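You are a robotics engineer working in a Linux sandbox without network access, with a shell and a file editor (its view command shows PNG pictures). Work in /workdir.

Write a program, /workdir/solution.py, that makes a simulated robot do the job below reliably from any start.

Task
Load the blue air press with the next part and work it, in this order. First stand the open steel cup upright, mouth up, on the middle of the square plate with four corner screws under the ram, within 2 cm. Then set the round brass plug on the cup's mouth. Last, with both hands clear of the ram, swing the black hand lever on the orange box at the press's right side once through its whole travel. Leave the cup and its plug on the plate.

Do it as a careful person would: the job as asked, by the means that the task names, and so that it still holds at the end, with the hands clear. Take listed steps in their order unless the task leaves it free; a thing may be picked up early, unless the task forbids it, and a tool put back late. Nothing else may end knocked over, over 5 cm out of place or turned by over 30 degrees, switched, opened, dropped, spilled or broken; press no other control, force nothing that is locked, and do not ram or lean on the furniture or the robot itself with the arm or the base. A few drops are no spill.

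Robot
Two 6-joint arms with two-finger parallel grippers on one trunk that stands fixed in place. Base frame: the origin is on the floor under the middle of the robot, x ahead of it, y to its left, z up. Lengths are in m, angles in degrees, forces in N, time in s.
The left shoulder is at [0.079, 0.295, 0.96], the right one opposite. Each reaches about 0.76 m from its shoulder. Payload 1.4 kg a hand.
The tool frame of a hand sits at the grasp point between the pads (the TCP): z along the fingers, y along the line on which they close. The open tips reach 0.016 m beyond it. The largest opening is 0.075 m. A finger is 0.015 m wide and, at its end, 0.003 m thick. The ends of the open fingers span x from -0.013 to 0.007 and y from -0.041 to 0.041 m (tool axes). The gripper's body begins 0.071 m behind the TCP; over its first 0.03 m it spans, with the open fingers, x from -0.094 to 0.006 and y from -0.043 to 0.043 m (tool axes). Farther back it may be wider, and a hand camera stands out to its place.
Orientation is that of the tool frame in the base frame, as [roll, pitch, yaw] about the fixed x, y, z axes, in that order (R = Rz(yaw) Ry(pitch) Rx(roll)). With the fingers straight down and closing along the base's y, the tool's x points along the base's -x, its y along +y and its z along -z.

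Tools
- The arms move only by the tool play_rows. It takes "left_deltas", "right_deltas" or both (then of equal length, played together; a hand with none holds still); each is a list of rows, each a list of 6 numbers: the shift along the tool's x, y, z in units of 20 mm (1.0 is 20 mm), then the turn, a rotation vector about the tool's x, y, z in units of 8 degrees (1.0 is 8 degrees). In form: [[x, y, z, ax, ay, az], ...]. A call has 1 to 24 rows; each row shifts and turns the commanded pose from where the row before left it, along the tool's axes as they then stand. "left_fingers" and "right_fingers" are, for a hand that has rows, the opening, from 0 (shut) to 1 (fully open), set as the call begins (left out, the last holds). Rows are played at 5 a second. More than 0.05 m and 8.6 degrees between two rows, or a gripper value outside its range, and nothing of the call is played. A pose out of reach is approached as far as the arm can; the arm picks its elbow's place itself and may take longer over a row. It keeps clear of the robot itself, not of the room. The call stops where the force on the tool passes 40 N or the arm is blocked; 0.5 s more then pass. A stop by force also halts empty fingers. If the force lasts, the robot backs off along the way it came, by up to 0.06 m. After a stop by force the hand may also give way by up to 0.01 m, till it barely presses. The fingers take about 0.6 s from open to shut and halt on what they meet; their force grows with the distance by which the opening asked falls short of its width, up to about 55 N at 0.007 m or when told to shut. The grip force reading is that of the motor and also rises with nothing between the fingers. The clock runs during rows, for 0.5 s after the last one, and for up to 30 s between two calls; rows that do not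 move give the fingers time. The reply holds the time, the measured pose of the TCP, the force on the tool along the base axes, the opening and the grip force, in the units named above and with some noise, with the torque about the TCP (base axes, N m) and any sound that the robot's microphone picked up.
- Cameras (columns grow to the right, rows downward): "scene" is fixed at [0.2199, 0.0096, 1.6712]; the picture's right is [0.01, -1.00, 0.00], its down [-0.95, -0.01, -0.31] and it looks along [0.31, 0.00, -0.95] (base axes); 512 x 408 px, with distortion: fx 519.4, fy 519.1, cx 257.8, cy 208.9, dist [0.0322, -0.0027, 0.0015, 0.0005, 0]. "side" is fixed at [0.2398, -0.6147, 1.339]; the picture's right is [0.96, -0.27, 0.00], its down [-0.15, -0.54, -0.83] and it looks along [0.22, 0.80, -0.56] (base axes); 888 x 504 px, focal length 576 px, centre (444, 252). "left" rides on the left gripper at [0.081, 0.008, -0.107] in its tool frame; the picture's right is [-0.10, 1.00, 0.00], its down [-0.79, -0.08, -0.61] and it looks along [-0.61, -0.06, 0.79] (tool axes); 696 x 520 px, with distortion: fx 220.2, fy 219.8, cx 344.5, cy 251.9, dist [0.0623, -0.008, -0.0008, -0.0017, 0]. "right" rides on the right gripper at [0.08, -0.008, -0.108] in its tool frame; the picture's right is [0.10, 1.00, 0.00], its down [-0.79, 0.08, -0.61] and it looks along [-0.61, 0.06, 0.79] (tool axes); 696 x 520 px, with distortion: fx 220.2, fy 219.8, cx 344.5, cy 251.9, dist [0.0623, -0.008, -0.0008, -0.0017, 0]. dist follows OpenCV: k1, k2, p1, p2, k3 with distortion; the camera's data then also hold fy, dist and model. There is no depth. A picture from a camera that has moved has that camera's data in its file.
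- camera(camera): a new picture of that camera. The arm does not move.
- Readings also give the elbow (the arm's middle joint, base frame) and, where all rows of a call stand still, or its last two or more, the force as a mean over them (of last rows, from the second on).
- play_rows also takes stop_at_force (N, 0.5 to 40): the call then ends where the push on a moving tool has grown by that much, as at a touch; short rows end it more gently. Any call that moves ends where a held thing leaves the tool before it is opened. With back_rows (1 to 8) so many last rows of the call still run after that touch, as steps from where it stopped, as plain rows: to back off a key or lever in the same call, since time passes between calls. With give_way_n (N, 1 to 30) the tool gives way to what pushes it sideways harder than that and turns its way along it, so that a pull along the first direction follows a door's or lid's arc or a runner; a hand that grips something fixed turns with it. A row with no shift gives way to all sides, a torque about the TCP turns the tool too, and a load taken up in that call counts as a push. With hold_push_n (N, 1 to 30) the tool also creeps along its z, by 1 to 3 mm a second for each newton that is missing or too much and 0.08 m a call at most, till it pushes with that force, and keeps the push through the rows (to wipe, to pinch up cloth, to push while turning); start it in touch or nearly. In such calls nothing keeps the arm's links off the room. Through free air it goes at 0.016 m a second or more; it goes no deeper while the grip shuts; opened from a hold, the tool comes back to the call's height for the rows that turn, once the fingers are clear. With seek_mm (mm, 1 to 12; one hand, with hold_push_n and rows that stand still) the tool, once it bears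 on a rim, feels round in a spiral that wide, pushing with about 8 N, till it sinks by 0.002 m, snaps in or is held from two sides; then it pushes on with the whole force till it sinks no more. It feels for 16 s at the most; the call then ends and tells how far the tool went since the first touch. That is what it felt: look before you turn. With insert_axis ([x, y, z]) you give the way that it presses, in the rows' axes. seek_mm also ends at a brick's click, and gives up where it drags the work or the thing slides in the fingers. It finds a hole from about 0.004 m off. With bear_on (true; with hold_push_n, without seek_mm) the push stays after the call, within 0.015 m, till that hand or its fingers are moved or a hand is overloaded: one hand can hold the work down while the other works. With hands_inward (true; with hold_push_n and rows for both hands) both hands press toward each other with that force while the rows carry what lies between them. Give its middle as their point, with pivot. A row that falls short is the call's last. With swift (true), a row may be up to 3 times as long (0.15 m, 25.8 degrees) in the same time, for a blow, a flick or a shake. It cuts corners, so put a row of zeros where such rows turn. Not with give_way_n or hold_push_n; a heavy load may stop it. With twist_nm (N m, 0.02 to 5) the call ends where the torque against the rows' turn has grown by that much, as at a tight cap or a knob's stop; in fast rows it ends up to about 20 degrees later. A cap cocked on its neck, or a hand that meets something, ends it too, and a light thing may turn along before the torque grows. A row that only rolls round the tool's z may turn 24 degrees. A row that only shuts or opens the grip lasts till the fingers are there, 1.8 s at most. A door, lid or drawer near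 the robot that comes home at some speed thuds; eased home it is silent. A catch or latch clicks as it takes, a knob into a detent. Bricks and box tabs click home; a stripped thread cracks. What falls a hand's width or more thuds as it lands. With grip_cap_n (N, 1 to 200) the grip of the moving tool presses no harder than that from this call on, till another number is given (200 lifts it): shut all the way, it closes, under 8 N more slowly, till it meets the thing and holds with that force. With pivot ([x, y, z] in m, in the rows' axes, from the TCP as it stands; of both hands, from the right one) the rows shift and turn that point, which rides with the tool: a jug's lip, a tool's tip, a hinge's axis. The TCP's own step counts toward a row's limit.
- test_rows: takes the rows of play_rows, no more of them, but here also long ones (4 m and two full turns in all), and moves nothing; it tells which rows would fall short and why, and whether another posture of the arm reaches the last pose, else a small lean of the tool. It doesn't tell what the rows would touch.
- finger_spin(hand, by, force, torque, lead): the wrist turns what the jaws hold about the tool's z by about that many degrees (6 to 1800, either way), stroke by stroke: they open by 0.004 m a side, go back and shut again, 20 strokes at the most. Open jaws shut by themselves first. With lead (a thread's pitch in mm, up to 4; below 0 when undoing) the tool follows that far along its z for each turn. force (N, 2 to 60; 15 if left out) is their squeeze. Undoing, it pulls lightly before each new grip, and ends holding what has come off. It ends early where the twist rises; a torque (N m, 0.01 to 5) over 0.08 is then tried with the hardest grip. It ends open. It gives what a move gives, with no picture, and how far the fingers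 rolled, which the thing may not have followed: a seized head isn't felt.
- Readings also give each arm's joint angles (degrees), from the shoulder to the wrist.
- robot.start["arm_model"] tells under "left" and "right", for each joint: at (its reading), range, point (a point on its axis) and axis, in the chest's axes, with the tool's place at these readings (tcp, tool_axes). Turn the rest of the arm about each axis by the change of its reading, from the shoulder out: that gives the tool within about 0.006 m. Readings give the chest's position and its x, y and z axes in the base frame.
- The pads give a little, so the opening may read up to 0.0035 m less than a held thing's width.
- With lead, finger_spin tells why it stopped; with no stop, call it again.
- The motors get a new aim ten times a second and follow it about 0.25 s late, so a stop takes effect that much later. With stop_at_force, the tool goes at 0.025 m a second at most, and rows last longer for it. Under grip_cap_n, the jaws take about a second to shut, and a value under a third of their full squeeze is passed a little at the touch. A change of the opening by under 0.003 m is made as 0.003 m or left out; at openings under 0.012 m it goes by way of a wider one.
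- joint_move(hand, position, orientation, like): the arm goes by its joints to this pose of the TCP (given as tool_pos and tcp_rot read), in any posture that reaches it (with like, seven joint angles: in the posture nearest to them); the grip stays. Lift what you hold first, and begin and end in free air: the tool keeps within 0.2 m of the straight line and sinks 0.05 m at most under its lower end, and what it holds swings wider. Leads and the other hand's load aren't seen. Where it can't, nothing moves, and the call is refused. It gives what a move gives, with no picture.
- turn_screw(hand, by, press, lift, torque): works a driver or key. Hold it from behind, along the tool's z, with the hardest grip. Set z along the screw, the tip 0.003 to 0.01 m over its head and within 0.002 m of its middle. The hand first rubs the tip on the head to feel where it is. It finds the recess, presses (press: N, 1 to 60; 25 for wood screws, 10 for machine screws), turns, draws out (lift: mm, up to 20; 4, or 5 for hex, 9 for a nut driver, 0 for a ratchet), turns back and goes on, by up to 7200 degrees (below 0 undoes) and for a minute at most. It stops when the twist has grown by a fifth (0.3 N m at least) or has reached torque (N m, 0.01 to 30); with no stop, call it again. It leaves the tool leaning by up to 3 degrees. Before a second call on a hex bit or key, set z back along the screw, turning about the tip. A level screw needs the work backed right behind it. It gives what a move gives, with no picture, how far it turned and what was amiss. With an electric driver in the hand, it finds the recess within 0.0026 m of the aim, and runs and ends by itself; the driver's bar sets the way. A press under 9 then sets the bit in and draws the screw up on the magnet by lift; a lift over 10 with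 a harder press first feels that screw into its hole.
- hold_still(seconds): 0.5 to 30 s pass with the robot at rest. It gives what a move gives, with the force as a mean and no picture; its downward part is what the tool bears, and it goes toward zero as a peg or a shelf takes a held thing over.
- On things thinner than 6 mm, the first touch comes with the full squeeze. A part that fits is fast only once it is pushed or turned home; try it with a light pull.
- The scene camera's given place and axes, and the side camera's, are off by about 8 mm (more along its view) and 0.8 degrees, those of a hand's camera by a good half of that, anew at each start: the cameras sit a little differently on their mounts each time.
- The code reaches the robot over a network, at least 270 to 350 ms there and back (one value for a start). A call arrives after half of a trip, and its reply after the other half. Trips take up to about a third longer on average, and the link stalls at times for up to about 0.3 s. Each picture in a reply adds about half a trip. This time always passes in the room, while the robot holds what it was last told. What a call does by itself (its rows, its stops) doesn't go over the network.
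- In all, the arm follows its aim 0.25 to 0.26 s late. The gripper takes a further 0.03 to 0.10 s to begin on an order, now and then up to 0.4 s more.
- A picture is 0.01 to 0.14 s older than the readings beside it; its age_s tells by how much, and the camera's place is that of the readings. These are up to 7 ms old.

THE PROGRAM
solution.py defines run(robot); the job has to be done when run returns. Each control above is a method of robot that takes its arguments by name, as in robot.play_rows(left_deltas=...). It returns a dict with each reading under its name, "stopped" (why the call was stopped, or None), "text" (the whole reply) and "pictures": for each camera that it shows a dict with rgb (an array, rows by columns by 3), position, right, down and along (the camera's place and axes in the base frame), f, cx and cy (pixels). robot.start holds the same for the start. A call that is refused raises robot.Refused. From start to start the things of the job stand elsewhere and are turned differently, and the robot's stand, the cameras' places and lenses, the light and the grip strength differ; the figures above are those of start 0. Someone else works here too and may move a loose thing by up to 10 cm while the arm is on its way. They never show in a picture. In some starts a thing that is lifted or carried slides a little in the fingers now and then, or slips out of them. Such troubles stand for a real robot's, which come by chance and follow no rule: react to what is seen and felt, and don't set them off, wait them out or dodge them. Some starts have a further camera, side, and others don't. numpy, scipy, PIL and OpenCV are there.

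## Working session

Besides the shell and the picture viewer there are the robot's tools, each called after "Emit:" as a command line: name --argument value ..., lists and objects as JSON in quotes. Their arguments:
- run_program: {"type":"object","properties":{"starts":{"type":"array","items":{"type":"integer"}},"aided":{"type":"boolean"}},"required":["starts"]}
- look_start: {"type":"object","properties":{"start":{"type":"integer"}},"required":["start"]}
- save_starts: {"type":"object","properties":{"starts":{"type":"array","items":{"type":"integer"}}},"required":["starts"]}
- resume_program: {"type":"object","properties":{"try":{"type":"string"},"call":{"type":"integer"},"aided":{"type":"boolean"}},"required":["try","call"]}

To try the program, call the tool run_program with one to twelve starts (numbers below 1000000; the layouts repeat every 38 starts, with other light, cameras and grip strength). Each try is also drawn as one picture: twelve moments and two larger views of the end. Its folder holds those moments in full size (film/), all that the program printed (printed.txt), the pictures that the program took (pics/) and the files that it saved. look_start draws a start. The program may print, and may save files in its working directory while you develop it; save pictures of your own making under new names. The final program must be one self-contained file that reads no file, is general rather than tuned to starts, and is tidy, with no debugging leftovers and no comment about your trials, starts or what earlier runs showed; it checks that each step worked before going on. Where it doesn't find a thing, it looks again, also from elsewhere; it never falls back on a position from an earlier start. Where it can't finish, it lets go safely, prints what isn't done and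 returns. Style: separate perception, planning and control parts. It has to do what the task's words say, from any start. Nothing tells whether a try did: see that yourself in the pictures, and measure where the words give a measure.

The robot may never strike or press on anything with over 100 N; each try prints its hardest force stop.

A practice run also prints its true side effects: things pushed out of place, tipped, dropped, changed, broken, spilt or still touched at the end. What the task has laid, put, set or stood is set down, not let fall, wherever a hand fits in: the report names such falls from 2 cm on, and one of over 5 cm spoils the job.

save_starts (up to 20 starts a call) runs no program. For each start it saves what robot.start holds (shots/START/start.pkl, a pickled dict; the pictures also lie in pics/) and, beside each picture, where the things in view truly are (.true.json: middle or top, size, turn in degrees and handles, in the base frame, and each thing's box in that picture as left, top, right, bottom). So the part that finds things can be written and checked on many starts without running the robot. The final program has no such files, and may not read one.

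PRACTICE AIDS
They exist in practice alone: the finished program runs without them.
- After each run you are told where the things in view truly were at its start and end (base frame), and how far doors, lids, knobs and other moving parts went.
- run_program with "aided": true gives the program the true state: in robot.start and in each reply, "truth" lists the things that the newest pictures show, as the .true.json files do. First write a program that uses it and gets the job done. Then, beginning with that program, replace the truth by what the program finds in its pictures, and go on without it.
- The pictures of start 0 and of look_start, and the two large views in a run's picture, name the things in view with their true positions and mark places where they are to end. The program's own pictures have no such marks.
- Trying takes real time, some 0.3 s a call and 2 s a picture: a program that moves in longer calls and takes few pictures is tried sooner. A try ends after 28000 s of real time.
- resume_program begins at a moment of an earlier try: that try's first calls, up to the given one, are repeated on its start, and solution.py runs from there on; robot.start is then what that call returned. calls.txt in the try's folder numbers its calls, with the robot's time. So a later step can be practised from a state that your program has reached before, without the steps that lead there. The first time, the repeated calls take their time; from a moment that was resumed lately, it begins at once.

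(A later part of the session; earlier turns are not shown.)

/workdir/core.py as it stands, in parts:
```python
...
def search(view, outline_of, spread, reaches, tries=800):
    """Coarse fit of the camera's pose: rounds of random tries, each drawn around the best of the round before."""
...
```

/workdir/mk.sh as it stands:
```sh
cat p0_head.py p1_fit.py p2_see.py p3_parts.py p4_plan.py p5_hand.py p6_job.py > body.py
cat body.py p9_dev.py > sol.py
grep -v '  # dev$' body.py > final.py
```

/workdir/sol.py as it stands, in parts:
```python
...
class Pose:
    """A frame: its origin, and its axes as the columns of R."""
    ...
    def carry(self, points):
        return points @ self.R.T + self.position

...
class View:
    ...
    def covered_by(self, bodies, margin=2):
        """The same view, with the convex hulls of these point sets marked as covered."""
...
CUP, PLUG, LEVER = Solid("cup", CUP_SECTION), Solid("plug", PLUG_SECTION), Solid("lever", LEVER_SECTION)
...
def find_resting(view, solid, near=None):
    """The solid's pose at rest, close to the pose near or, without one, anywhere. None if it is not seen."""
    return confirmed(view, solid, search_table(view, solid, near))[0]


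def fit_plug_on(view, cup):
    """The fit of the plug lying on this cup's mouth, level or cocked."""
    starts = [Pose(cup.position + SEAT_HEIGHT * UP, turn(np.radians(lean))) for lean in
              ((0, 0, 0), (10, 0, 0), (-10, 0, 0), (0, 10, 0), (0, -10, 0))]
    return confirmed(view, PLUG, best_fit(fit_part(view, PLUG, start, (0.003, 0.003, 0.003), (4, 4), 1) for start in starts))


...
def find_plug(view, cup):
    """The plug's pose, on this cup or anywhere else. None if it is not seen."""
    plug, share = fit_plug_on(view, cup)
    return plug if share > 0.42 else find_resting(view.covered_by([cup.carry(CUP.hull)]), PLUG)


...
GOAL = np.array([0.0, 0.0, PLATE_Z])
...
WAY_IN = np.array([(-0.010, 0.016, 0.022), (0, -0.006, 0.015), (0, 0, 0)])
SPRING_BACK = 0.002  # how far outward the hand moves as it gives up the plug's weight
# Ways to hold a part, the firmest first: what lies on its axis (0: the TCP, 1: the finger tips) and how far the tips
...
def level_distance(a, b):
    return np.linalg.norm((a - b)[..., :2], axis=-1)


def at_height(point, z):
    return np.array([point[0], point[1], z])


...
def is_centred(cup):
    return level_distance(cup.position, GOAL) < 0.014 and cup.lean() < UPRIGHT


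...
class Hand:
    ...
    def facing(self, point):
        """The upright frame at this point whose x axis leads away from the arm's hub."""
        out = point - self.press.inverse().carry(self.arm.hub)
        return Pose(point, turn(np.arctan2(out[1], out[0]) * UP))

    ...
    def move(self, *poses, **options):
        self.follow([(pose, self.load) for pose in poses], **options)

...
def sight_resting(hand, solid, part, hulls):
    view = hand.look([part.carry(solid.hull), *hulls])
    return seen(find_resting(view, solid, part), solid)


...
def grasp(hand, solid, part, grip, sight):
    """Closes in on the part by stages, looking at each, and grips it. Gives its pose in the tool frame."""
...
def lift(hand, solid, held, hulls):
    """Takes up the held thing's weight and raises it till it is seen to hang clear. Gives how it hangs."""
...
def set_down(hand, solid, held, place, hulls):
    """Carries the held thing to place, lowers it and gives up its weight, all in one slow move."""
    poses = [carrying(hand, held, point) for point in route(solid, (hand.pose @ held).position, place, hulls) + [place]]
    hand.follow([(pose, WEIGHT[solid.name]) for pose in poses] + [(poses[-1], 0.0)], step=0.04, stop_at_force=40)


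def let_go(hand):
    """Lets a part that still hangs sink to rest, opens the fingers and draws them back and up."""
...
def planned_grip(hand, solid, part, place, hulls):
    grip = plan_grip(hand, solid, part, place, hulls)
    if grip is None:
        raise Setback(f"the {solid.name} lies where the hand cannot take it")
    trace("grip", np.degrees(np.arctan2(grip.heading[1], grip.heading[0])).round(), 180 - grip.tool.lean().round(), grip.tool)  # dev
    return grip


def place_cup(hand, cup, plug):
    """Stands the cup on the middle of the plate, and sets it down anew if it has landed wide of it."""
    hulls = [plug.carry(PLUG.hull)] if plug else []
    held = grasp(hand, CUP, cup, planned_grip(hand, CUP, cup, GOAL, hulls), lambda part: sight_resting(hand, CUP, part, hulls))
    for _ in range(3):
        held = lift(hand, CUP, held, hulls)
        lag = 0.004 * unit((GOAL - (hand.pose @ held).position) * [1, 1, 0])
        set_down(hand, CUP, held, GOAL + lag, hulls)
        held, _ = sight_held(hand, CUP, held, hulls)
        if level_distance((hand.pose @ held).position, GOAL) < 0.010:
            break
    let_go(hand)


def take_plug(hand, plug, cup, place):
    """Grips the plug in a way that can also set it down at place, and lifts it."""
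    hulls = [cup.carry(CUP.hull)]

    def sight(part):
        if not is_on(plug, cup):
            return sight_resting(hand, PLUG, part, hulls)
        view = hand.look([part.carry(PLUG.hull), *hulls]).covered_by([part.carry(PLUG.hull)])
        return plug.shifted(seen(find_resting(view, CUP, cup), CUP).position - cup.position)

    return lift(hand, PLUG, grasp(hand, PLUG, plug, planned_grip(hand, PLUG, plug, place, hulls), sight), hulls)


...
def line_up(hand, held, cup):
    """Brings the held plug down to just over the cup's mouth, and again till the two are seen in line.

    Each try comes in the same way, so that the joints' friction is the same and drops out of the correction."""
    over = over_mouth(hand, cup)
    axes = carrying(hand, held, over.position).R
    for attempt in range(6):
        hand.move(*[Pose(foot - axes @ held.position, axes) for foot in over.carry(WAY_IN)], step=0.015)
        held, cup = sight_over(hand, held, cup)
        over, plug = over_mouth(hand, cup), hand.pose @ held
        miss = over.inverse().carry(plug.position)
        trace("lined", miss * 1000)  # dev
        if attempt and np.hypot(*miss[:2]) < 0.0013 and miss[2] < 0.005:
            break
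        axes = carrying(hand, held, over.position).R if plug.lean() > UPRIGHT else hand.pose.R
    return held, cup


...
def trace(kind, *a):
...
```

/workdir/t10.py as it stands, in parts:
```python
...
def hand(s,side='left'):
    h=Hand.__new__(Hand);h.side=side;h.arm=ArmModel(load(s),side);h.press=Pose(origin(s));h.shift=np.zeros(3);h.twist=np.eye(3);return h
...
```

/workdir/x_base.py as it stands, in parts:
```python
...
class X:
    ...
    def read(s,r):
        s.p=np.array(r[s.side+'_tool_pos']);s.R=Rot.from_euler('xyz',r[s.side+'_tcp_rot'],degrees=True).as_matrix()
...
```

```bash
cd /workdir && python - <<'E'
s=open('p6_job.py').read()
a=s.index('def place_cup'); b=s.index('def take_plug')
s=s[:a]+'''def place_cup(hand, cup, plug):
    """Stands the cup on the middle of the plate."""
    hulls = [plug.carry(PLUG.hull)] if plug else []
    held = grasp(hand, CUP, cup, planned_grip(hand, CUP, cup, GOAL, hulls), lambda part: sight_resting(hand, CUP, part, hulls))
    held = lift(hand, CUP, held, hulls)
    set_down(hand, CUP, held, hand.facing(GOAL).carry(SHORTFALL), hulls)
    let_go(hand)


'''+s[b:]
s=s.replace('''        hand.move(*[Pose(foot - axes @ held.position, axes) for foot in over.carry(WAY_IN)], step=0.015)
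''','''        way = over.carry(WAY_IN)
        risen = at_height((hand.pose @ held).position, way[0, 2])
        hand.move(*[Pose(foot - axes @ held.position, axes) for foot in (risen, *way)], step=0.015)
''')
open('p6_job.py','w').write(s)
s=open('p4_plan.py').read()
s=s.replace('''SPRING_BACK = 0.002 ''','''SHORTFALL = np.array([0.007, -0.002, 0])  # of the soft arm as it reaches out with the cup: outward, to the left and up
SPRING_BACK = 0.002 ''')
s=s.replace("level_distance(cup.position, GOAL) < 0.014 and","level_distance(cup.position, GOAL) < 0.013 and")
open('p4_plan.py','w').write(s)
E
sh mk.sh; cp sol.py solution.py; grep -n "SHORTFALL\|SPRING_BACK" final.py
```

```text
644:SHORTFALL = np.array([0.007, -0.002, 0])  # of the soft arm as it reaches out with the cup: outward, to the left and up
645:SPRING_BACK = 0.002  # how far outward the hand moves as it gives up the plug's weight
791:    return hand.facing(cup.position) @ Pose((-SPRING_BACK, 0, CUP.height + 0.003))
1097:    set_down(hand, CUP, held, hand.facing(GOAL).carry(SHORTFALL), hulls)
```

Emit:
run_program --starts '[53,91,42,54,58,64]' --aided true

```text
start 53: the program ran to its end; ended at 207 s after 74 calls; force stops 0; side effects: none; picture: runs/026_start53/film.png
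truly, at the start (base frame, m): steel housing middle [0.55, 0.204, 0.81], turned 13.0 degrees; press bolster top [0.66, 0.005, 0.795], turned -90.0 degrees; brass end plug middle [0.68, 0.178, 0.791], turned -90.0 degrees; press lever middle [0.579, -0.27, 0.723], turned to -25.0 degrees (shut -25.0, open 25.0)
truly, at the end (base frame, m): steel housing middle [0.663, 0.002, 0.825], turned -3.0 degrees; press bolster top [0.66, 0.005, 0.795], turned -90.0 degrees; brass end plug middle [0.663, 0.002, 0.858], turned -106.0 degrees; press lever middle [0.579, -0.27, 0.657], turned to 25.0 degrees (shut -25.0, open 25.0)
truly, parts that move: press lever turns from -25 (shut) to 25 (open) degrees: -25 at the start, -25 to 25 on the way, 25 at the end; press ram slides from 0 (shut) to 420 (open) mm: 243.4 at the start, 243.4 to 366.5 on the way, 366.5 at the end
Done: the cup and its plug stand on the plate, and the lever is swung.

start 91: the program ran to its end; ended at 260 s after 96 calls; force stops 0; side effects: none; picture: runs/026_start91/film.png
truly, at the start (base frame, m): steel housing middle [0.55, 0.204, 0.81], turned 13.0 degrees; press bolster top [0.66, 0.005, 0.795], turned -90.0 degrees; brass end plug middle [0.68, 0.178, 0.791], turned -90.0 degrees; press lever middle [0.579, -0.27, 0.723], turned to -25.0 degrees (shut -25.0, open 25.0)
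truly, at the end (base frame, m): steel housing middle [0.664, 0.0, 0.825], turned -8.0 degrees; press bolster top [0.66, 0.005, 0.795], turned -90.0 degrees; brass end plug middle [0.664, 0.0, 0.858], turned -105.0 degrees; press lever middle [0.579, -0.27, 0.657], turned to 25.0 degrees (shut -25.0, open 25.0)
truly, parts that move: press lever turns from -25 (shut) to 25 (open) degrees: -25 at the start, -25 to 25 on the way, 25 at the end; press ram slides from 0 (shut) to 420 (open) mm: 0 at the start, 0 to 366.5 on the way, 366.5 at the end
Setback: the left arm was stopped in row 17 (left hand): the held thing left the tool
Setback: the cup was not where it had been
Setback: the cup lies where the hand cannot take it
Setback: the cup lies where the hand cannot take it
Done: the cup and its plug stand on the plate, and the lever is swung.

start 42: the program ran to its end; ended at 184 s after 66 calls; force stops 0; side effects: none; picture: runs/026_start42/film.png
truly, at the start (base frame, m): steel housing middle [0.534, 0.239, 0.81], turned -137.0 degrees; press bolster top [0.66, 0.055, 0.795], turned -90.0 degrees; brass end plug middle [0.68, 0.215, 0.791], turned -90.0 degrees; press lever middle [0.579, -0.22, 0.723], turned to -25.0 degrees (shut -25.0, open 25.0)
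truly, at the end (base frame, m): steel housing middle [0.668, 0.059, 0.825], turned -156.0 degrees; press bolster top [0.66, 0.055, 0.795], turned -90.0 degrees; brass end plug middle [0.668, 0.059, 0.858], turned -105.0 degrees; press lever middle [0.579, -0.22, 0.657], turned to 25.0 degrees (shut -25.0, open 25.0)
truly, parts that move: press lever turns from -25 (shut) to 25 (open) degrees: -25 at the start, -25 to 25 on the way, 25 at the end; press ram slides from 0 (shut) to 420 (open) mm: 226.5 at the start, 226.5 to 366.5 on the way, 366.5 at the end
Done: the cup and its plug stand on the plate, and the lever is swung.

start 54: the program ran to its end; ended at 188 s after 68 calls; force stops 0; side effects: none; picture: runs/026_start54/film.png
truly, at the start (base frame, m): steel housing middle [0.552, 0.311, 0.81], turned 29.0 degrees; press bolster top [0.66, 0.105, 0.795], turned -90.0 degrees; brass end plug middle [0.68, 0.274, 0.791], turned -90.0 degrees; press lever middle [0.579, -0.17, 0.723], turned to -25.0 degrees (shut -25.0, open 25.0)
truly, at the end (base frame, m): steel housing middle [0.662, 0.105, 0.825], turned 11.0 degrees; press bolster top [0.66, 0.105, 0.795], turned -90.0 degrees; brass end plug middle [0.662, 0.105, 0.858], turned -106.0 degrees; press lever middle [0.579, -0.17, 0.657], turned to 25.0 degrees (shut -25.0, open 25.0); press ram middle [0.66, 0.105, 1.04], slid to 0.3665 (shut 0.0, open 0.42)
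truly, parts that move: press lever turns from -25 (shut) to 25 (open) degrees: -25 at the start, -25 to 25 on the way, 25 at the end; press ram slides from 0 (shut) to 420 (open) mm: 254 at the start, 254 to 366.5 on the way, 366.5 at the end
Done: the cup and its plug stand on the plate, and the lever is swung.

start 58: the program ran to its end; ended at 223 s after 83 calls; force stops 0; side effects: none; picture: runs/026_start58/film.png
truly, at the start (base frame, m): steel housing middle [0.476, 0.16, 0.81], turned 170.0 degrees; press bolster top [0.61, 0.005, 0.795], turned -90.0 degrees; brass end plug middle [0.63, 0.182, 0.791], turned -90.0 degrees; press lever middle [0.529, -0.27, 0.723], turned to -25.0 degrees (shut -25.0, open 25.0)
truly, at the end (base frame, m): steel housing middle [0.609, 0.002, 0.825], turned 160.0 degrees; press bolster top [0.61, 0.005, 0.795], turned -90.0 degrees; brass end plug middle [0.609, 0.002, 0.858], turned -108.0 degrees; press lever middle [0.529, -0.27, 0.657], turned to 25.0 degrees (shut -25.0, open 25.0)
truly, parts that move: press lever turns from -25 (shut) to 25 (open) degrees: -25 at the start, -25 to 25 on the way, 25 at the end; press ram slides from 0 (shut) to 420 (open) mm: 250.8 at the start, 250.8 to 366.5 on the way, 366.5 at the end
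Setback: the left arm was stopped in row 12 (left hand): the held thing left the tool
Done: the cup and its plug stand on the plate, and the lever is swung.

start 64: the program ran to its end; ended at 210 s after 80 calls; force stops 1, the hardest at 40 N; side effects: none; picture: runs/026_start64/film.png
truly, at the start (base frame, m): steel housing middle [0.48, 0.132, 0.81], turned -69.0 degrees; press bolster top [0.61, 0.005, 0.795], turned -90.0 degrees; brass end plug middle [0.63, 0.188, 0.791], turned -90.0 degrees; press lever middle [0.529, -0.27, 0.723], turned to -25.0 degrees (shut -25.0, open 25.0)
truly, at the end (base frame, m): steel housing middle [0.611, 0.005, 0.825], turned -88.0 degrees; press bolster top [0.61, 0.005, 0.795], turned -90.0 degrees; brass end plug middle [0.611, 0.005, 0.858], turned -107.0 degrees; press lever middle [0.529, -0.27, 0.657], turned to 25.0 degrees (shut -25.0, open 25.0)
truly, parts that move: press lever turns from -25 (shut) to 25 (open) degrees: -25 at the start, -25 to 25 on the way, 25 at the end; press ram slides from 0 (shut) to 420 (open) mm: 251.9 at the start, 251.9 to 366.5 on the way, 366.5 at the end
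Setback: the left arm was stopped in row 3 (left hand): the force on the tool passed its limit at 40 N (the readings are from after the stop)
Done: the cup and its plug stand on the plate, and the lever is swung.
```

```bash
cd /workdir && cp final.py solution.py; cut -c1-190 runs/026_start91/trace.txt | grep -v hue | sed -n '18,100p'
```

```text
11        cup [-113.   198.6  783. ] lean 0.5 sh 0.84 err [-2.8 -0.4  4.9] true tilt 0
12 t32.4 l at [-111.1  198.2  826.4] tilt 54.9 F [-3.8  1.   1.5] gap 75.0 0.0 
13    look l at [-108.5  200.   824.3] shift [-6.7  0.6  7.2] twist [ 2.1 -1.5 -0.9] sh 0.69
13        cup [-110.7  199.2  781.6] lean 0.3 sh 0.75 err [-0.5  0.3  3.5] true tilt 0
14 t35.7 l at [-108.7  199.7  823.8] tilt 55.6 F [-4.7  1.1  1.1] gap 68.9 57.2 
15 t39.9 l at [-70.1 194.  931.6] tilt 69.4 F [-0.8  0.1 -0.2] gap 34.4 0.0 stopped in row 17 (left hand): the held thing left the tool; the commanded pose is now the measured one
15 SETBACK the left arm was stopped in row 17 (left hand): the held thing left the tool
16 t42.2 l at [-70.1 193.7 931.4] tilt 69.4 F [-0.1  0.2  0. ] gap 74.8 0.1 
17 t45.6 l at [-115.5  202.8 1009.2] tilt 69.5 F [ 4.2 -0.8 -0.7] gap 74.8 0.1 
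18 t48.4 l at [-233.3  181.9 1025.6] tilt 41.3 F [-0.6  0.9 -3.5] gap 74.8 0.0 
19    look l at [-229.9  181.4 1025.6] shift [-3.3  0.3  6.9] twist [ 1.8 -2.1 -1.2] sh 0.75
19        cup [-114.4  201.6  780.1] lean 0.3 sh 0.81 err [1.4 0.6 2. ] true tilt 0
19        plug [-116.1  204.8  835.6] lean 13.0 sh 0.38 err [-138.4   31.1   55.3] true tilt 0
19        plug [ 22.5 172.9 778. ] lean 0.1 sh 0.66 err [ 2.4 -0.1 -2. ] true tilt 0
19 grip -11.0 55.0 [ 0.   0.  41.9]
20 t54.2 l at [-182.1  212.7  924.1] tilt 55.9 F [ 1.1 -1.   2.9] gap 74.8 0.0 
21    look l at [-184.7  212.5  926.5] shift [-6.   0.2  9.1] twist [ 2.1 -1.3 -1.1] sh 0.73
21        cup [-115.2  202.   781.2] lean 0.4 sh 0.83 err [1.  1.  3.1] true tilt 0
22 t57.5 l at [-162.7  211.   860.3] tilt 54.8 F [-1.8  0.   2.1] gap 74.8 0.0 
23    look l at [-165.3  209.8  862.5] shift [-9.2 -1.  10.9] twist [ 2.2 -0.6 -0.7] sh 0.66
23        cup [-104.3  188.5  782.1] lean 0.0 sh 0.36 err [18.7 61.5  4. ] true tilt 0
24 t60.7 l at [-128.6  201.1  836.7] tilt 54.0 F [-5.6  3.1  3.4] gap 74.5 0.1 
25 t62.1 l at [-127.4  199.4  836.4] tilt 54.2 F [-6.4  4.5  4. ] gap 74.5 0.1 
26 t63.6 l at [-126.1  196.8  836.6] tilt 54.8 F [1.2 2.3 2.3] gap 74.5 0.1 
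27 t65.1 l at [-126.8  195.3  836.4] tilt 55.3 F [1.9 3.5 2.5] gap 74.3 0.1 
28 t66.6 l at [-127.   195.1  836.4] tilt 55.5 F [1.8 4.  2.3] gap 74.3 0.1 
29    look l at [-124.1  198.8  834.4] shift [-6.8  2.9  8.3] twist [ 2.3 -0.6 -0.5] sh 0.53
29        cup [-83.7 180.2 780.6] lean 0.2 sh 0.32 err [34.2 60.1  2.5] true tilt 0
29 SETBACK the cup was not where it had been
30 t70.7 l at [-124.6  199.   833.8] tilt 55.5 F [1.4 4.  2.2] gap 74.3 0.0 
31 t74.2 l at [-178.1  188.6  907.8] tilt 55.1 F [ 4.6 -0.8 -1.1] gap 74.8 0.0 
32 t77.9 l at [-172.1   -1.2 1032.9] tilt 42.2 F [-7.   5.3 -3.7] gap 74.8 0.2 
33    look l at [-167.5   -5.6 1030.1] shift [-1.9 -1.2  4.8] twist [ 1.2 -2.3 -1.1] sh 0.77
33        cup [144.7 -34.1 780.1] lean 0.4 sh 0.44 err [ 265.9 -150.     2. ] true tilt 0
33        plug [142.4 -33.8 836.8] lean 15.8 sh 0.37 err [ 125.3 -206.4   56.4] true tilt 0
33        plug [ 77.7 208.8 780. ] lean 0.0 sh 0.28 err [57.7 35.8  0. ] true tilt 0
33 SETBACK the cup lies where the hand cannot take it
34 t83.6 l at [-171.9   -1.3 1029.3] tilt 42.0 F [-7.   4.7 -4.2] gap 74.8 0.0 
35    look l at [-172.7   -2.7 1029.6] shift [-2.8 -2.7  5. ] twist [ 1.1 -2.3 -1.4] sh 0.77
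35        cup [144.5 -35.4 779.7] lean 0.2 sh 0.43 err [ 265.6 -151.3    1.6] true tilt 0
35        plug [141.3 -36.2 836.3] lean 18.5 sh 0.39 err [ 124.8 -209.    55.7] true tilt 0
35        plug [ 17.8 173.2 779.9] lean 0.0 sh 0.81 err [-2.2  0.2 -0.1] true tilt 0
35 SETBACK the cup lies where the hand cannot take it
36 t92.4 l at [-100.1  257.8 1020.3] tilt 41.8 F [-4.9 -0.3 -2.6] gap 74.8 0.1 
37    look l at [-101.2  260.2 1022.7] shift [-4.5 -0.4  7. ] twist [ 1.9 -1.5 -1.7] sh 0.64
37        cup [-121.7  117.6  781.8] lean 0.4 sh 0.88 err [-0.6  1.4  3.7] true tilt 0
37        plug [-125.2  123.7  832. ] lean 10.5 sh 0.44 err [-143.5  -50.4   51.8] true tilt 0
37        plug [ 21.2 173.2 778.3] lean 0.1 sh 0.70 err [ 1.2  0.2 -1.7] true tilt 0
37 grip -20.0 55.0 [ 0.   0.  41.9]
38 t99.3 l at [-188.   145.3  910.1] tilt 54.2 F [ 4.1 -0.8  0.3] gap 74.8 0.0 
39    look l at [-185.4  149.9  908.6] shift [-2.1  4.5  5.4] twist [ 1.4 -1.5 -1.3] sh 0.70
39        cup [-117.9  117.5  778.6] lean 0.6 sh 0.77 err [3.3 1.7 0.5] true tilt 0
40 t102.5 l at [-161.8  135.2  861.6] tilt 54.5 F [-4.1  2.1  1.7] gap 74.8 0.1 
41    look l at [-164.3  132.5  863.4] shift [-4.9  2.2  6.8] twist [ 1.7 -1.5 -0.9] sh 0.72
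41        cup [-120.1  116.3  780.5] lean 0.7 sh 0.77 err [1.3 0.2 2.4] true tilt 0
42 t105.5 l at [-144.5  125.2  834.2] tilt 54.3 F [-4.   2.3  1.5] gap 74.8 0.1 
43    look l at [-145.9  123.5  835.9] shift [-6.5  0.8  8.1] twist [ 1.9 -0.8 -0.8] sh 0.72
43        cup [-122.3  115.7  782.3] lean 0.4 sh 0.80 err [-1.1 -0.4  4.2] true tilt 0
44 t109.9 l at [-121.7  114.4  827.4] tilt 54.6 F [-3.7  1.3  1.4] gap 74.8 0.0 
45    look l at [-121.2  114.8  827.1] shift [-6.4  1.2  7.3] twist [ 1.8 -0.9 -1. ] sh 0.69
45        cup [-122.2  116.6  782. ] lean 1.0 sh 0.74 err [-0.7  0.6  3.9] true tilt 0
46 t113.2 l at [-120.8  115.6  826.6] tilt 54.6 F [-2.7  1.4  1.5] gap 68.5 57.1 
47 t117.7 l at [-122.1  116.7  852.8] tilt 53.7 F [ -0.7   0.5 -12.8] gap 68.3 56.8 
48    look l at [-121.8  118.1  848.4] shift [-6.   3.   2.6] twist [ 2.1 -1.3 -1.2] sh 0.68
48       held cup [-125.2  118.6  803. ] lean 3.4 sh 0.73 err [0.6 1.8 1.8] true tilt 1
49 t132.8 l at [  4.6  -3.2 840.4] tilt 57.1 F [ 0.9 -0.6 -0.8] gap 67.6 53.3 
50 t135.1 l at [  4.9  -2.5 840.4] tilt 57.0 F [-0.1  0.3 -0.2] gap 75.0 0.0 
51 t138.6 l at [-33.8  16.1 922.8] tilt 58.0 F [ 5.3 -2.3 -1.1] gap 75.0 0.2 
52 t142.9 l at [-229.3  178.1 1038.3] tilt 43.0 F [ 4.  -2.2  2.5] gap 75.0 0.2 
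53    look l at [-226.9  174.1 1043.3] shift [-3.9 -1.2  7.2] twist [ 1.8 -2.1 -1.5] sh 0.79
53        cup [  6.4  -6.2 794.6] lean 0.0 sh 0.91 err [ 2.4 -1.2  1.5] true tilt 0
53        plug [  4.3  -8.2 851.4] lean 8.7 sh 0.35 err [ -14.  -181.2   71.2] true tilt 0
53        plug [ 20.9 173.4 779.1] lean 0.0 sh 0.75 err [ 0.9  0.4 -0.9] true tilt 0
53 grip -11.0 53.0 [-7.7  0.  27.7]
54 t149.9 l at [-23.  180.  892.7] tilt 51.8 F [-7.5  1.3  0.2] gap 75.0 0.1 
55    look l at [-25.4 179.8 891.7] shift [-6.7 -1.1  5.9] twist [ 2.1 -1.6 -1.1] sh 0.64
55        plug [ 20.3 173.4 779.4] lean 0.2 sh 0.79 err [ 0.3  0.5 -0.6] true tilt 0
56 t153.3 l at [  4.5 176.6 839.1] tilt 51.3 F [-9.5  1.3  1.1] gap 75.0 0.1 
57    look l at [  5.3 176.9 839.4] shift [-6.1 -0.8  6.1] twist [ 2.3 -1.5 -1.2] sh 0.68
57        plug [ 20.  174.3 780.8] lean 0.3 sh 0.72 err [-0.   1.4  0.8] true tilt 0
58 t157.9 l at [ 12.6 176.8 810.2] tilt 51.4 F [-4.1  0.4  1.7] gap 75.0 0.1 
59    look l at [ 14.1 177.3 808.5] shift [-4.8  0.   4.3] twist [ 2.  -1.9 -1.3] sh 0.81
59        plug [ 21.6 174.4 779.3] lean 0.8 sh 0.74 err [ 1.4  1.5 -0.7] true tilt 0
```

```bash
cd /workdir && grep -n SETBACK runs/026_start64/trace.txt; cut -c1-190 runs/026_start64/trace.txt | grep -v hue | grep -B32 -A14 SETBACK; for s in 53 91 42 54 58 64; do echo == $s; grep -E "lined|landed|seen|RELEASED" runs/026_start$s/trace.txt | cut -c1-150; done
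```

```text
18:10 SETBACK the left arm was stopped in row 3 (left hand): the force on the tool passed its limit at 40 N (the readings are from after the stop)
1 t3.9 l at [ 280.8  330.4 1001.2] tilt 19.7 F [ 1.1 -0.9  1.4] gap 75.0 0.1 
2 t7.9 r at [ 279.8 -327.8  999.4] tilt 19.3 F [1.1 1.3 0.6] gap 75.0 0.1 
3 press [613.1   2.6   0. ] 0.7787558466614197
4 t13.3 l at [-233.4  180.5 1026.5] tilt 41.8 F [-2.4  1.4 -1.4] gap 75.0 0.1 
5    look l at [-236.   176.4 1040.8] shift [-3.2 -4.  14.2] twist [-0.4 -3.4 -0.2] sh 0.77
5        cup [-128.5  127.2  779.9] lean 0.1 sh 0.81 err [1.4 0.2 1.8] true tilt 0
5        plug [-136.   126.7  833.2] lean 4.5 sh 0.28 err [-155.6  -55.5   53.1] true tilt 0
5        plug [ 22.  183.7 778.4] lean 0.1 sh 0.69 err [ 2.   0.7 -1.6] true tilt 0
5 grip -22.0 47.0 [ 0.  0. 43.]
6 t21.0 l at [-190.6  153.8  920.5] tilt 48.1 F [-0.1  0.4  2.4] gap 75.0 0.1 
7    look l at [-189.7  153.6  920.5] shift [-3.2 -3.9 14. ] twist [-0.2 -3.3 -0.1] sh 0.80
7        cup [-129.   126.7  780.9] lean 0.1 sh 0.78 err [ 1.1 -0.3  2.8] true tilt 0
8 t24.2 l at [-171.2  145.3  861.1] tilt 47.9 F [-0.7  1.   2. ] gap 75.0 0.1 
9    look l at [-171.9  143.6  862.1] shift [-4.2 -5.5 14.5] twist [-0.1 -3.   0.2] sh 0.66
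9        cup [-119.8  124.3  785.6] lean 0.4 sh 0.36 err [-17.6 -63.7   7.5] true tilt 0
10 t26.7 l at [-166.4  141.1  846.9] tilt 46.2 F [ 0.  -0.6 -0.7] gap 75.0 0.1 stopped in row 3 (left hand): the force on the tool passed its limit at 40 N (the readings are from after the s
10 SETBACK the left arm was stopped in row 3 (left hand): the force on the tool passed its limit at 40 N (the readings are from after the stop)
11 t28.5 l at [-166.3  141.1  847. ] tilt 46.2 F [ 0.3  0.  -0.7] gap 75.0 0.1 
12 t32.0 l at [-211.2  158.5  926.6] tilt 46.7 F [ 2.8 -0.8 -0.8] gap 75.0 0.0 
13 t34.5 l at [-232.8  179.5 1025.1] tilt 41.3 F [ 0.1 -0.9 -2.9] gap 75.0 0.0 
14    look l at [-231.2  178.3 1024.4] shift [-3.3 -6.5 13.9] twist [-0.1 -3.4 -0.4] sh 0.77
14        cup [-99.9 188.5 780.3] lean 0.3 sh 0.86 err [1.  0.4 2.2] true tilt 0
14        plug [-100.4  191.9  837.2] lean 15.5 sh 0.32 err [-123.4    8.7   56.8] true tilt 0
14        plug [ 19.7 183.  779.7] lean 0.1 sh 0.73 err [-0.3 -0.  -0.3] true tilt 0
14 grip -14.0 45.0 [ 0.   0.  43.3]
15 t40.0 l at [-166.6  205.1  924.1] tilt 45.8 F [-0.2 -0.7  2.5] gap 75.0 0.1 
16    look l at [-165.7  207.8  923.7] shift [-2.9 -4.  13.7] twist [ 0.1 -3.3 -0.5] sh 0.75
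16        cup [-100.1  188.8  780.7] lean 0.1 sh 0.85 err [0.9 0.8 2.6] true tilt 0
17 t43.2 l at [-144.   200.7  864.7] tilt 45.5 F [-0.9  1.2  2.3] gap 75.0 0.0 
18    look l at [-143.7  201.4  865.1] shift [-2.9 -3.1 13.7] twist [ 0.2 -2.9 -0. ] sh 0.74
18        cup [-101.2  187.8  781.4] lean 0.6 sh 0.74 err [ 0.1 -0.3  3.3] true tilt 0
== 53
42 lined [ 1.5 -3.1  3.5]
44 lined [-1.2  2.1  1.7]
46 lined [ 1.3 -0.  -0.2]
48 lined [-0.4 -0.7 -1.9]
49 landed [  2.2   0.1 -11. ]
51 RES RELEASED [ 1. -1. 40.] tilt 3 cup [ 2. -3.]
55 seen [ 2.8 -1.7 68.1] 4.3
== 91
68 lined [ 2.1 -4.7  5.2]
70 lined [ 0.4  0.2 -4.5]
71 landed [  0.2   0.2 -12.4]
73 RES RELEASED [ 0.  0. 39.] tilt 4 cup [ 4. -5.]
77 seen [ 2.  -1.6 69.4] 2.1
== 42
38 lined [ 0.1 -3.2  5.4]
40 lined [ 0.  -0.6 -2.2]
41 landed [  0.7  -0.5 -10.5]
43 RES RELEASED [ 0.  0. 40.] tilt 2 cup [8. 3.]
47 seen [ 1.9 -0.6 68.1] 1.6
== 54
38 lined [ 2.8 -4.   5.2]
40 lined [ 0.9 -1.1  3. ]
42 lined [-0.2 -0.1 -2.9]
43 landed [ 0.5  0.4 -9.5]
45 RES RELEASED [ 0.  1. 40.] tilt 1 cup [ 1. -1.]
49 seen [ 1.8 -0.6 68.4] 1.6
== 58
53 lined [-0.1 -1.3 -1.2]
55 lined [ 0.6 -1.9  2.7]
57 lined [-1.1 -0.1 -1.6]
58 landed [ -0.2   0.9 -10.5]
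60 RES RELEASED [ 0.  0. 40.] tilt 1 cup [-1. -3.]
64 seen [ 1.8 -0.6 68.1] 1.5
== 64
48 lined [ 4.  -3.5 15.2]
50 lined [-2.   0.9 -4.5]
52 lined [-1.  -0.9  2. ]
54 lined [0.4 0.3 0.8]
55 landed [ -0.8   0.6 -10. ]
57 RES RELEASED [ 1.  0. 40.] tilt 1 cup [0. 0.]
61 seen [ 1.6 -0.9 68.3] 1.1
```

```bash
cd /workdir && python - <<'E'
import glob,re,numpy as np
np.set_printoptions(precision=2,suppress=True,linewidth=200)
R={}
for d in sorted(glob.glob('runs/02[0-6]*/trace.txt')):
    T=open(d).read().split('\n')
    for i,l in enumerate(T):
        m=re.search(r'^(\d+)\s+(held )?(cup|plug) \[(.*?)\] lean (\S+) sh (\S+) err \[(.*?)\]',l)
        if m:
            e=np.linalg.norm(np.array(m[7].split(),float));p=np.array(m[4].split(),float)
            kind=m[3]+(' held' if m[2] else ' oncup' if m[3]=='plug' and p[2]>830 else '')
            R.setdefault((kind,e<13),[]).append((float(m[6]),d[5:-10],m[1],T[i+1][:30] if 'hue' in T[i+1] else ''))
        m=re.search(r'lever \[.*sh (\S+)',l)
        if m: R.setdefault(('lever',True),[]).append((float(m[1]),d[5:-10]))
for k,v in sorted(R.items()):
    v.sort();print(k,len(v),'median',v[len(v)//2][0]);print('    ',v[:9] if k[1] else v[-9:])
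E
```

```text
('cup', np.False_) 12 median 0.32
     [(0.21, '025_start63', '7', ''), (0.25, '020_start8', '9', ''), (0.25, '022_start57', '7', ''), (0.32, '021_start22', '9', ''), (0.32, '026_start91', '29', ''), (0.36, '026_start64', '9', ''), (0.36, '026_start91', '23', ''), (0.43, '026_start91', '35', ''), (0.44, '026_start91', '33', '')]
('cup', np.True_) 539 median 0.81
     [(0.57, '022_start56', '37', ''), (0.6, '021_start15', '41', ''), (0.61, '020_start15', '84', ''), (0.61, '021_start15', '43', ''), (0.61, '022_start46', '51', ''), (0.61, '025_start123', '51', ''), (0.61, '025_start55', '49', ''), (0.61, '025_start55', '56', ''), (0.62, '020_start15', '88', '')]
('cup held', np.True_) 71 median 0.73
     [(0.57, '020_start7', '18', ''), (0.58, '022_start62', '27', ''), (0.6, '021_start5', '27', ''), (0.62, '025_start123', '54', ''), (0.64, '022_start46', '36', ''), (0.64, '025_start123', '34', ''), (0.64, '025_start47', '19', ''), (0.65, '022_start50', '19', ''), (0.66, '022_start72', '32', '')]
('lever', True) 105 median 0.78
     [(0.55, '021_start15'), (0.55, '025_start47'), (0.55, '026_start42'), (0.56, '022_start53'), (0.56, '022_start72'), (0.57, '025_start60'), (0.57, '026_start53'), (0.58, '020_start29'), (0.58, '022_start67')]
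('plug', np.False_) 3 median 0.28
     [(0.24, '022_start46', '20', ''), (0.28, '026_start91', '33', ''), (0.32, '020_start15', '44', '44 hue [-0.05, -0.04, -0.02]')]
('plug', np.True_) 262 median 0.74
     [(0.52, '020_start29', '32', '32 hue [0.22, 0.3, 0.44]'), (0.52, '020_start29', '52', '52 hue [-0.01, 0.04, 0.27]'), (0.52, '021_start29', '31', '31 hue [0.34, 0.55]'), (0.55, '022_start53', '5', '5 hue [0.57, 0.51]'), (0.57, '025_start60', '27', '27 hue [0.39, 0.61]'), (0.58, '021_start29', '5', '5 hue [0.6, 0.59]'), (0.58, '026_start53', '5', '5 hue [0.57, 0.52]'), (0.59, '020_start15', '5', '5 hue [0.52, 0.58, 0.64]'), (0.59, '020_start29', '72', '72 hue [0.24, 0.31, 0.42]')]
('plug held', np.True_) 219 median 0.76
     [(0.46, '024_start123', '116', ''), (0.57, '022_start62', '46', ''), (0.58, '020_start8', '48', ''), (0.59, '020_start7', '43', ''), (0.59, '020_start7', '45', ''), (0.59, '022_start72', '49', ''), (0.59, '024_start123', '111', ''), (0.59, '024_start123', '120', ''), (0.6, '022_start45', '46', '')]
('plug oncup', np.False_) 102 median 0.35
     [(0.39, '026_start53', '26', '26 hue [-0.05, -0.01]'), (0.39, '026_start91', '35', '35 hue [-0.14, -0.05]'), (0.4, '022_start57', '31', '31 hue [-0.03, -0.01]'), (0.41, '026_start58', '38', '38 hue [-0.05, 0.0]'), (0.42, '025_start53', '26', '26 hue [-0.06, -0.02]'), (0.44, '026_start91', '37', '37 hue [-0.03, nan]'), (0.47, '021_start14', '5', '5 hue [-0.01, 0.01]'), (0.47, '022_start57', '29', '29 hue [-0.02, 0.02]'), (0.51, '022_start62', '13', '13 hue [-0.02, 0.01]')]
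('plug oncup', np.True_) 106 median 0.66
     [(0.44, '020_start15', '97', '97 hue [0.45, 0.51, 0.56]'), (0.45, '022_start28', '52', '52 hue [0.52, 0.42]'), (0.47, '020_start8', '55', '55 hue [0.42, 0.46, 0.54]'), (0.48, '020_start29', '97', '97 hue [0.36, 0.4, 0.45]'), (0.48, '021_start28', '59', '59 hue [0.51, 0.43]'), (0.5, '021_start5', '57', '57 hue [0.47, 0.5]'), (0.53, '021_start15', '52', '52 hue [0.47, 0.44]'), (0.53, '021_start5', '55', '55 hue [0.48, 0.54]'), (0.55, '020_start15', '109', '109 hue [0.43, 0.5, 0.56]')]
```

```bash
cd /workdir && sed -i 's/^LEAST_SHARE = .*/LEAST_SHARE = {"cup": 0.5, "plug": 0.38, "lever": 0.4}  # of a thing'"'"'s outline that has to lie on edges/' p3_parts.py && python - <<'E'
s=open('/workdir/p3_parts.py').read()
s=s.replace('''    plug, share = fit_plug_on(view, cup)
    return plug if share > 0.42 else find_resting(view.covered_by([cup.carry(CUP.hull)]), PLUG)
''','''    return fit_plug_on(view, cup)[0] or find_resting(view.covered_by([cup.carry(CUP.hull)]), PLUG)
''')
open('/workdir/p3_parts.py','w').write(s)
E
grep -n "LEAST_SHARE\|fit_plug_on" p*.py; sh mk.sh; cp sol.py solution.py
```

```text
p3_parts.py:56:LEAST_SHARE = {"cup": 0.5, "plug": 0.38, "lever": 0.4}  # of a thing's outline that has to lie on edges
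p3_parts.py:140:    return fit if fit[1] > LEAST_SHARE[solid.name] and (solid is not PLUG or is_brass(view, fit[0])) else NO_FIT
p3_parts.py:148:def fit_plug_on(view, cup):
p3_parts.py:165:    return fit_plug_on(view, cup)[0] or find_resting(view.covered_by([cup.carry(CUP.hull)]), PLUG)
p3_parts.py:175:    return fit[0] if fit[1] > LEAST_SHARE[solid.name] else None
p6_job.py:66:    plug = seen(fit_plug_on(view, cup)[0], PLUG)
```

```bash
cd /workdir && python - <<'E'
s=open('/workdir/p3_parts.py').read()
s=s.replace('''    return fit_plug_on(view, cup)[0] or find_resting(view.covered_by([cup.carry(CUP.hull)]), PLUG)
''','''    plug, share = fit_plug_on(view, cup)
    return plug if share > 0.42 else find_resting(view.covered_by([cup.carry(CUP.hull)]), PLUG)
''').replace('"plug": 0.38,','"plug": 0.35,')
open('/workdir/p3_parts.py','w').write(s)
E
sh mk.sh; cp sol.py solution.py
```

```text
(no output)
```

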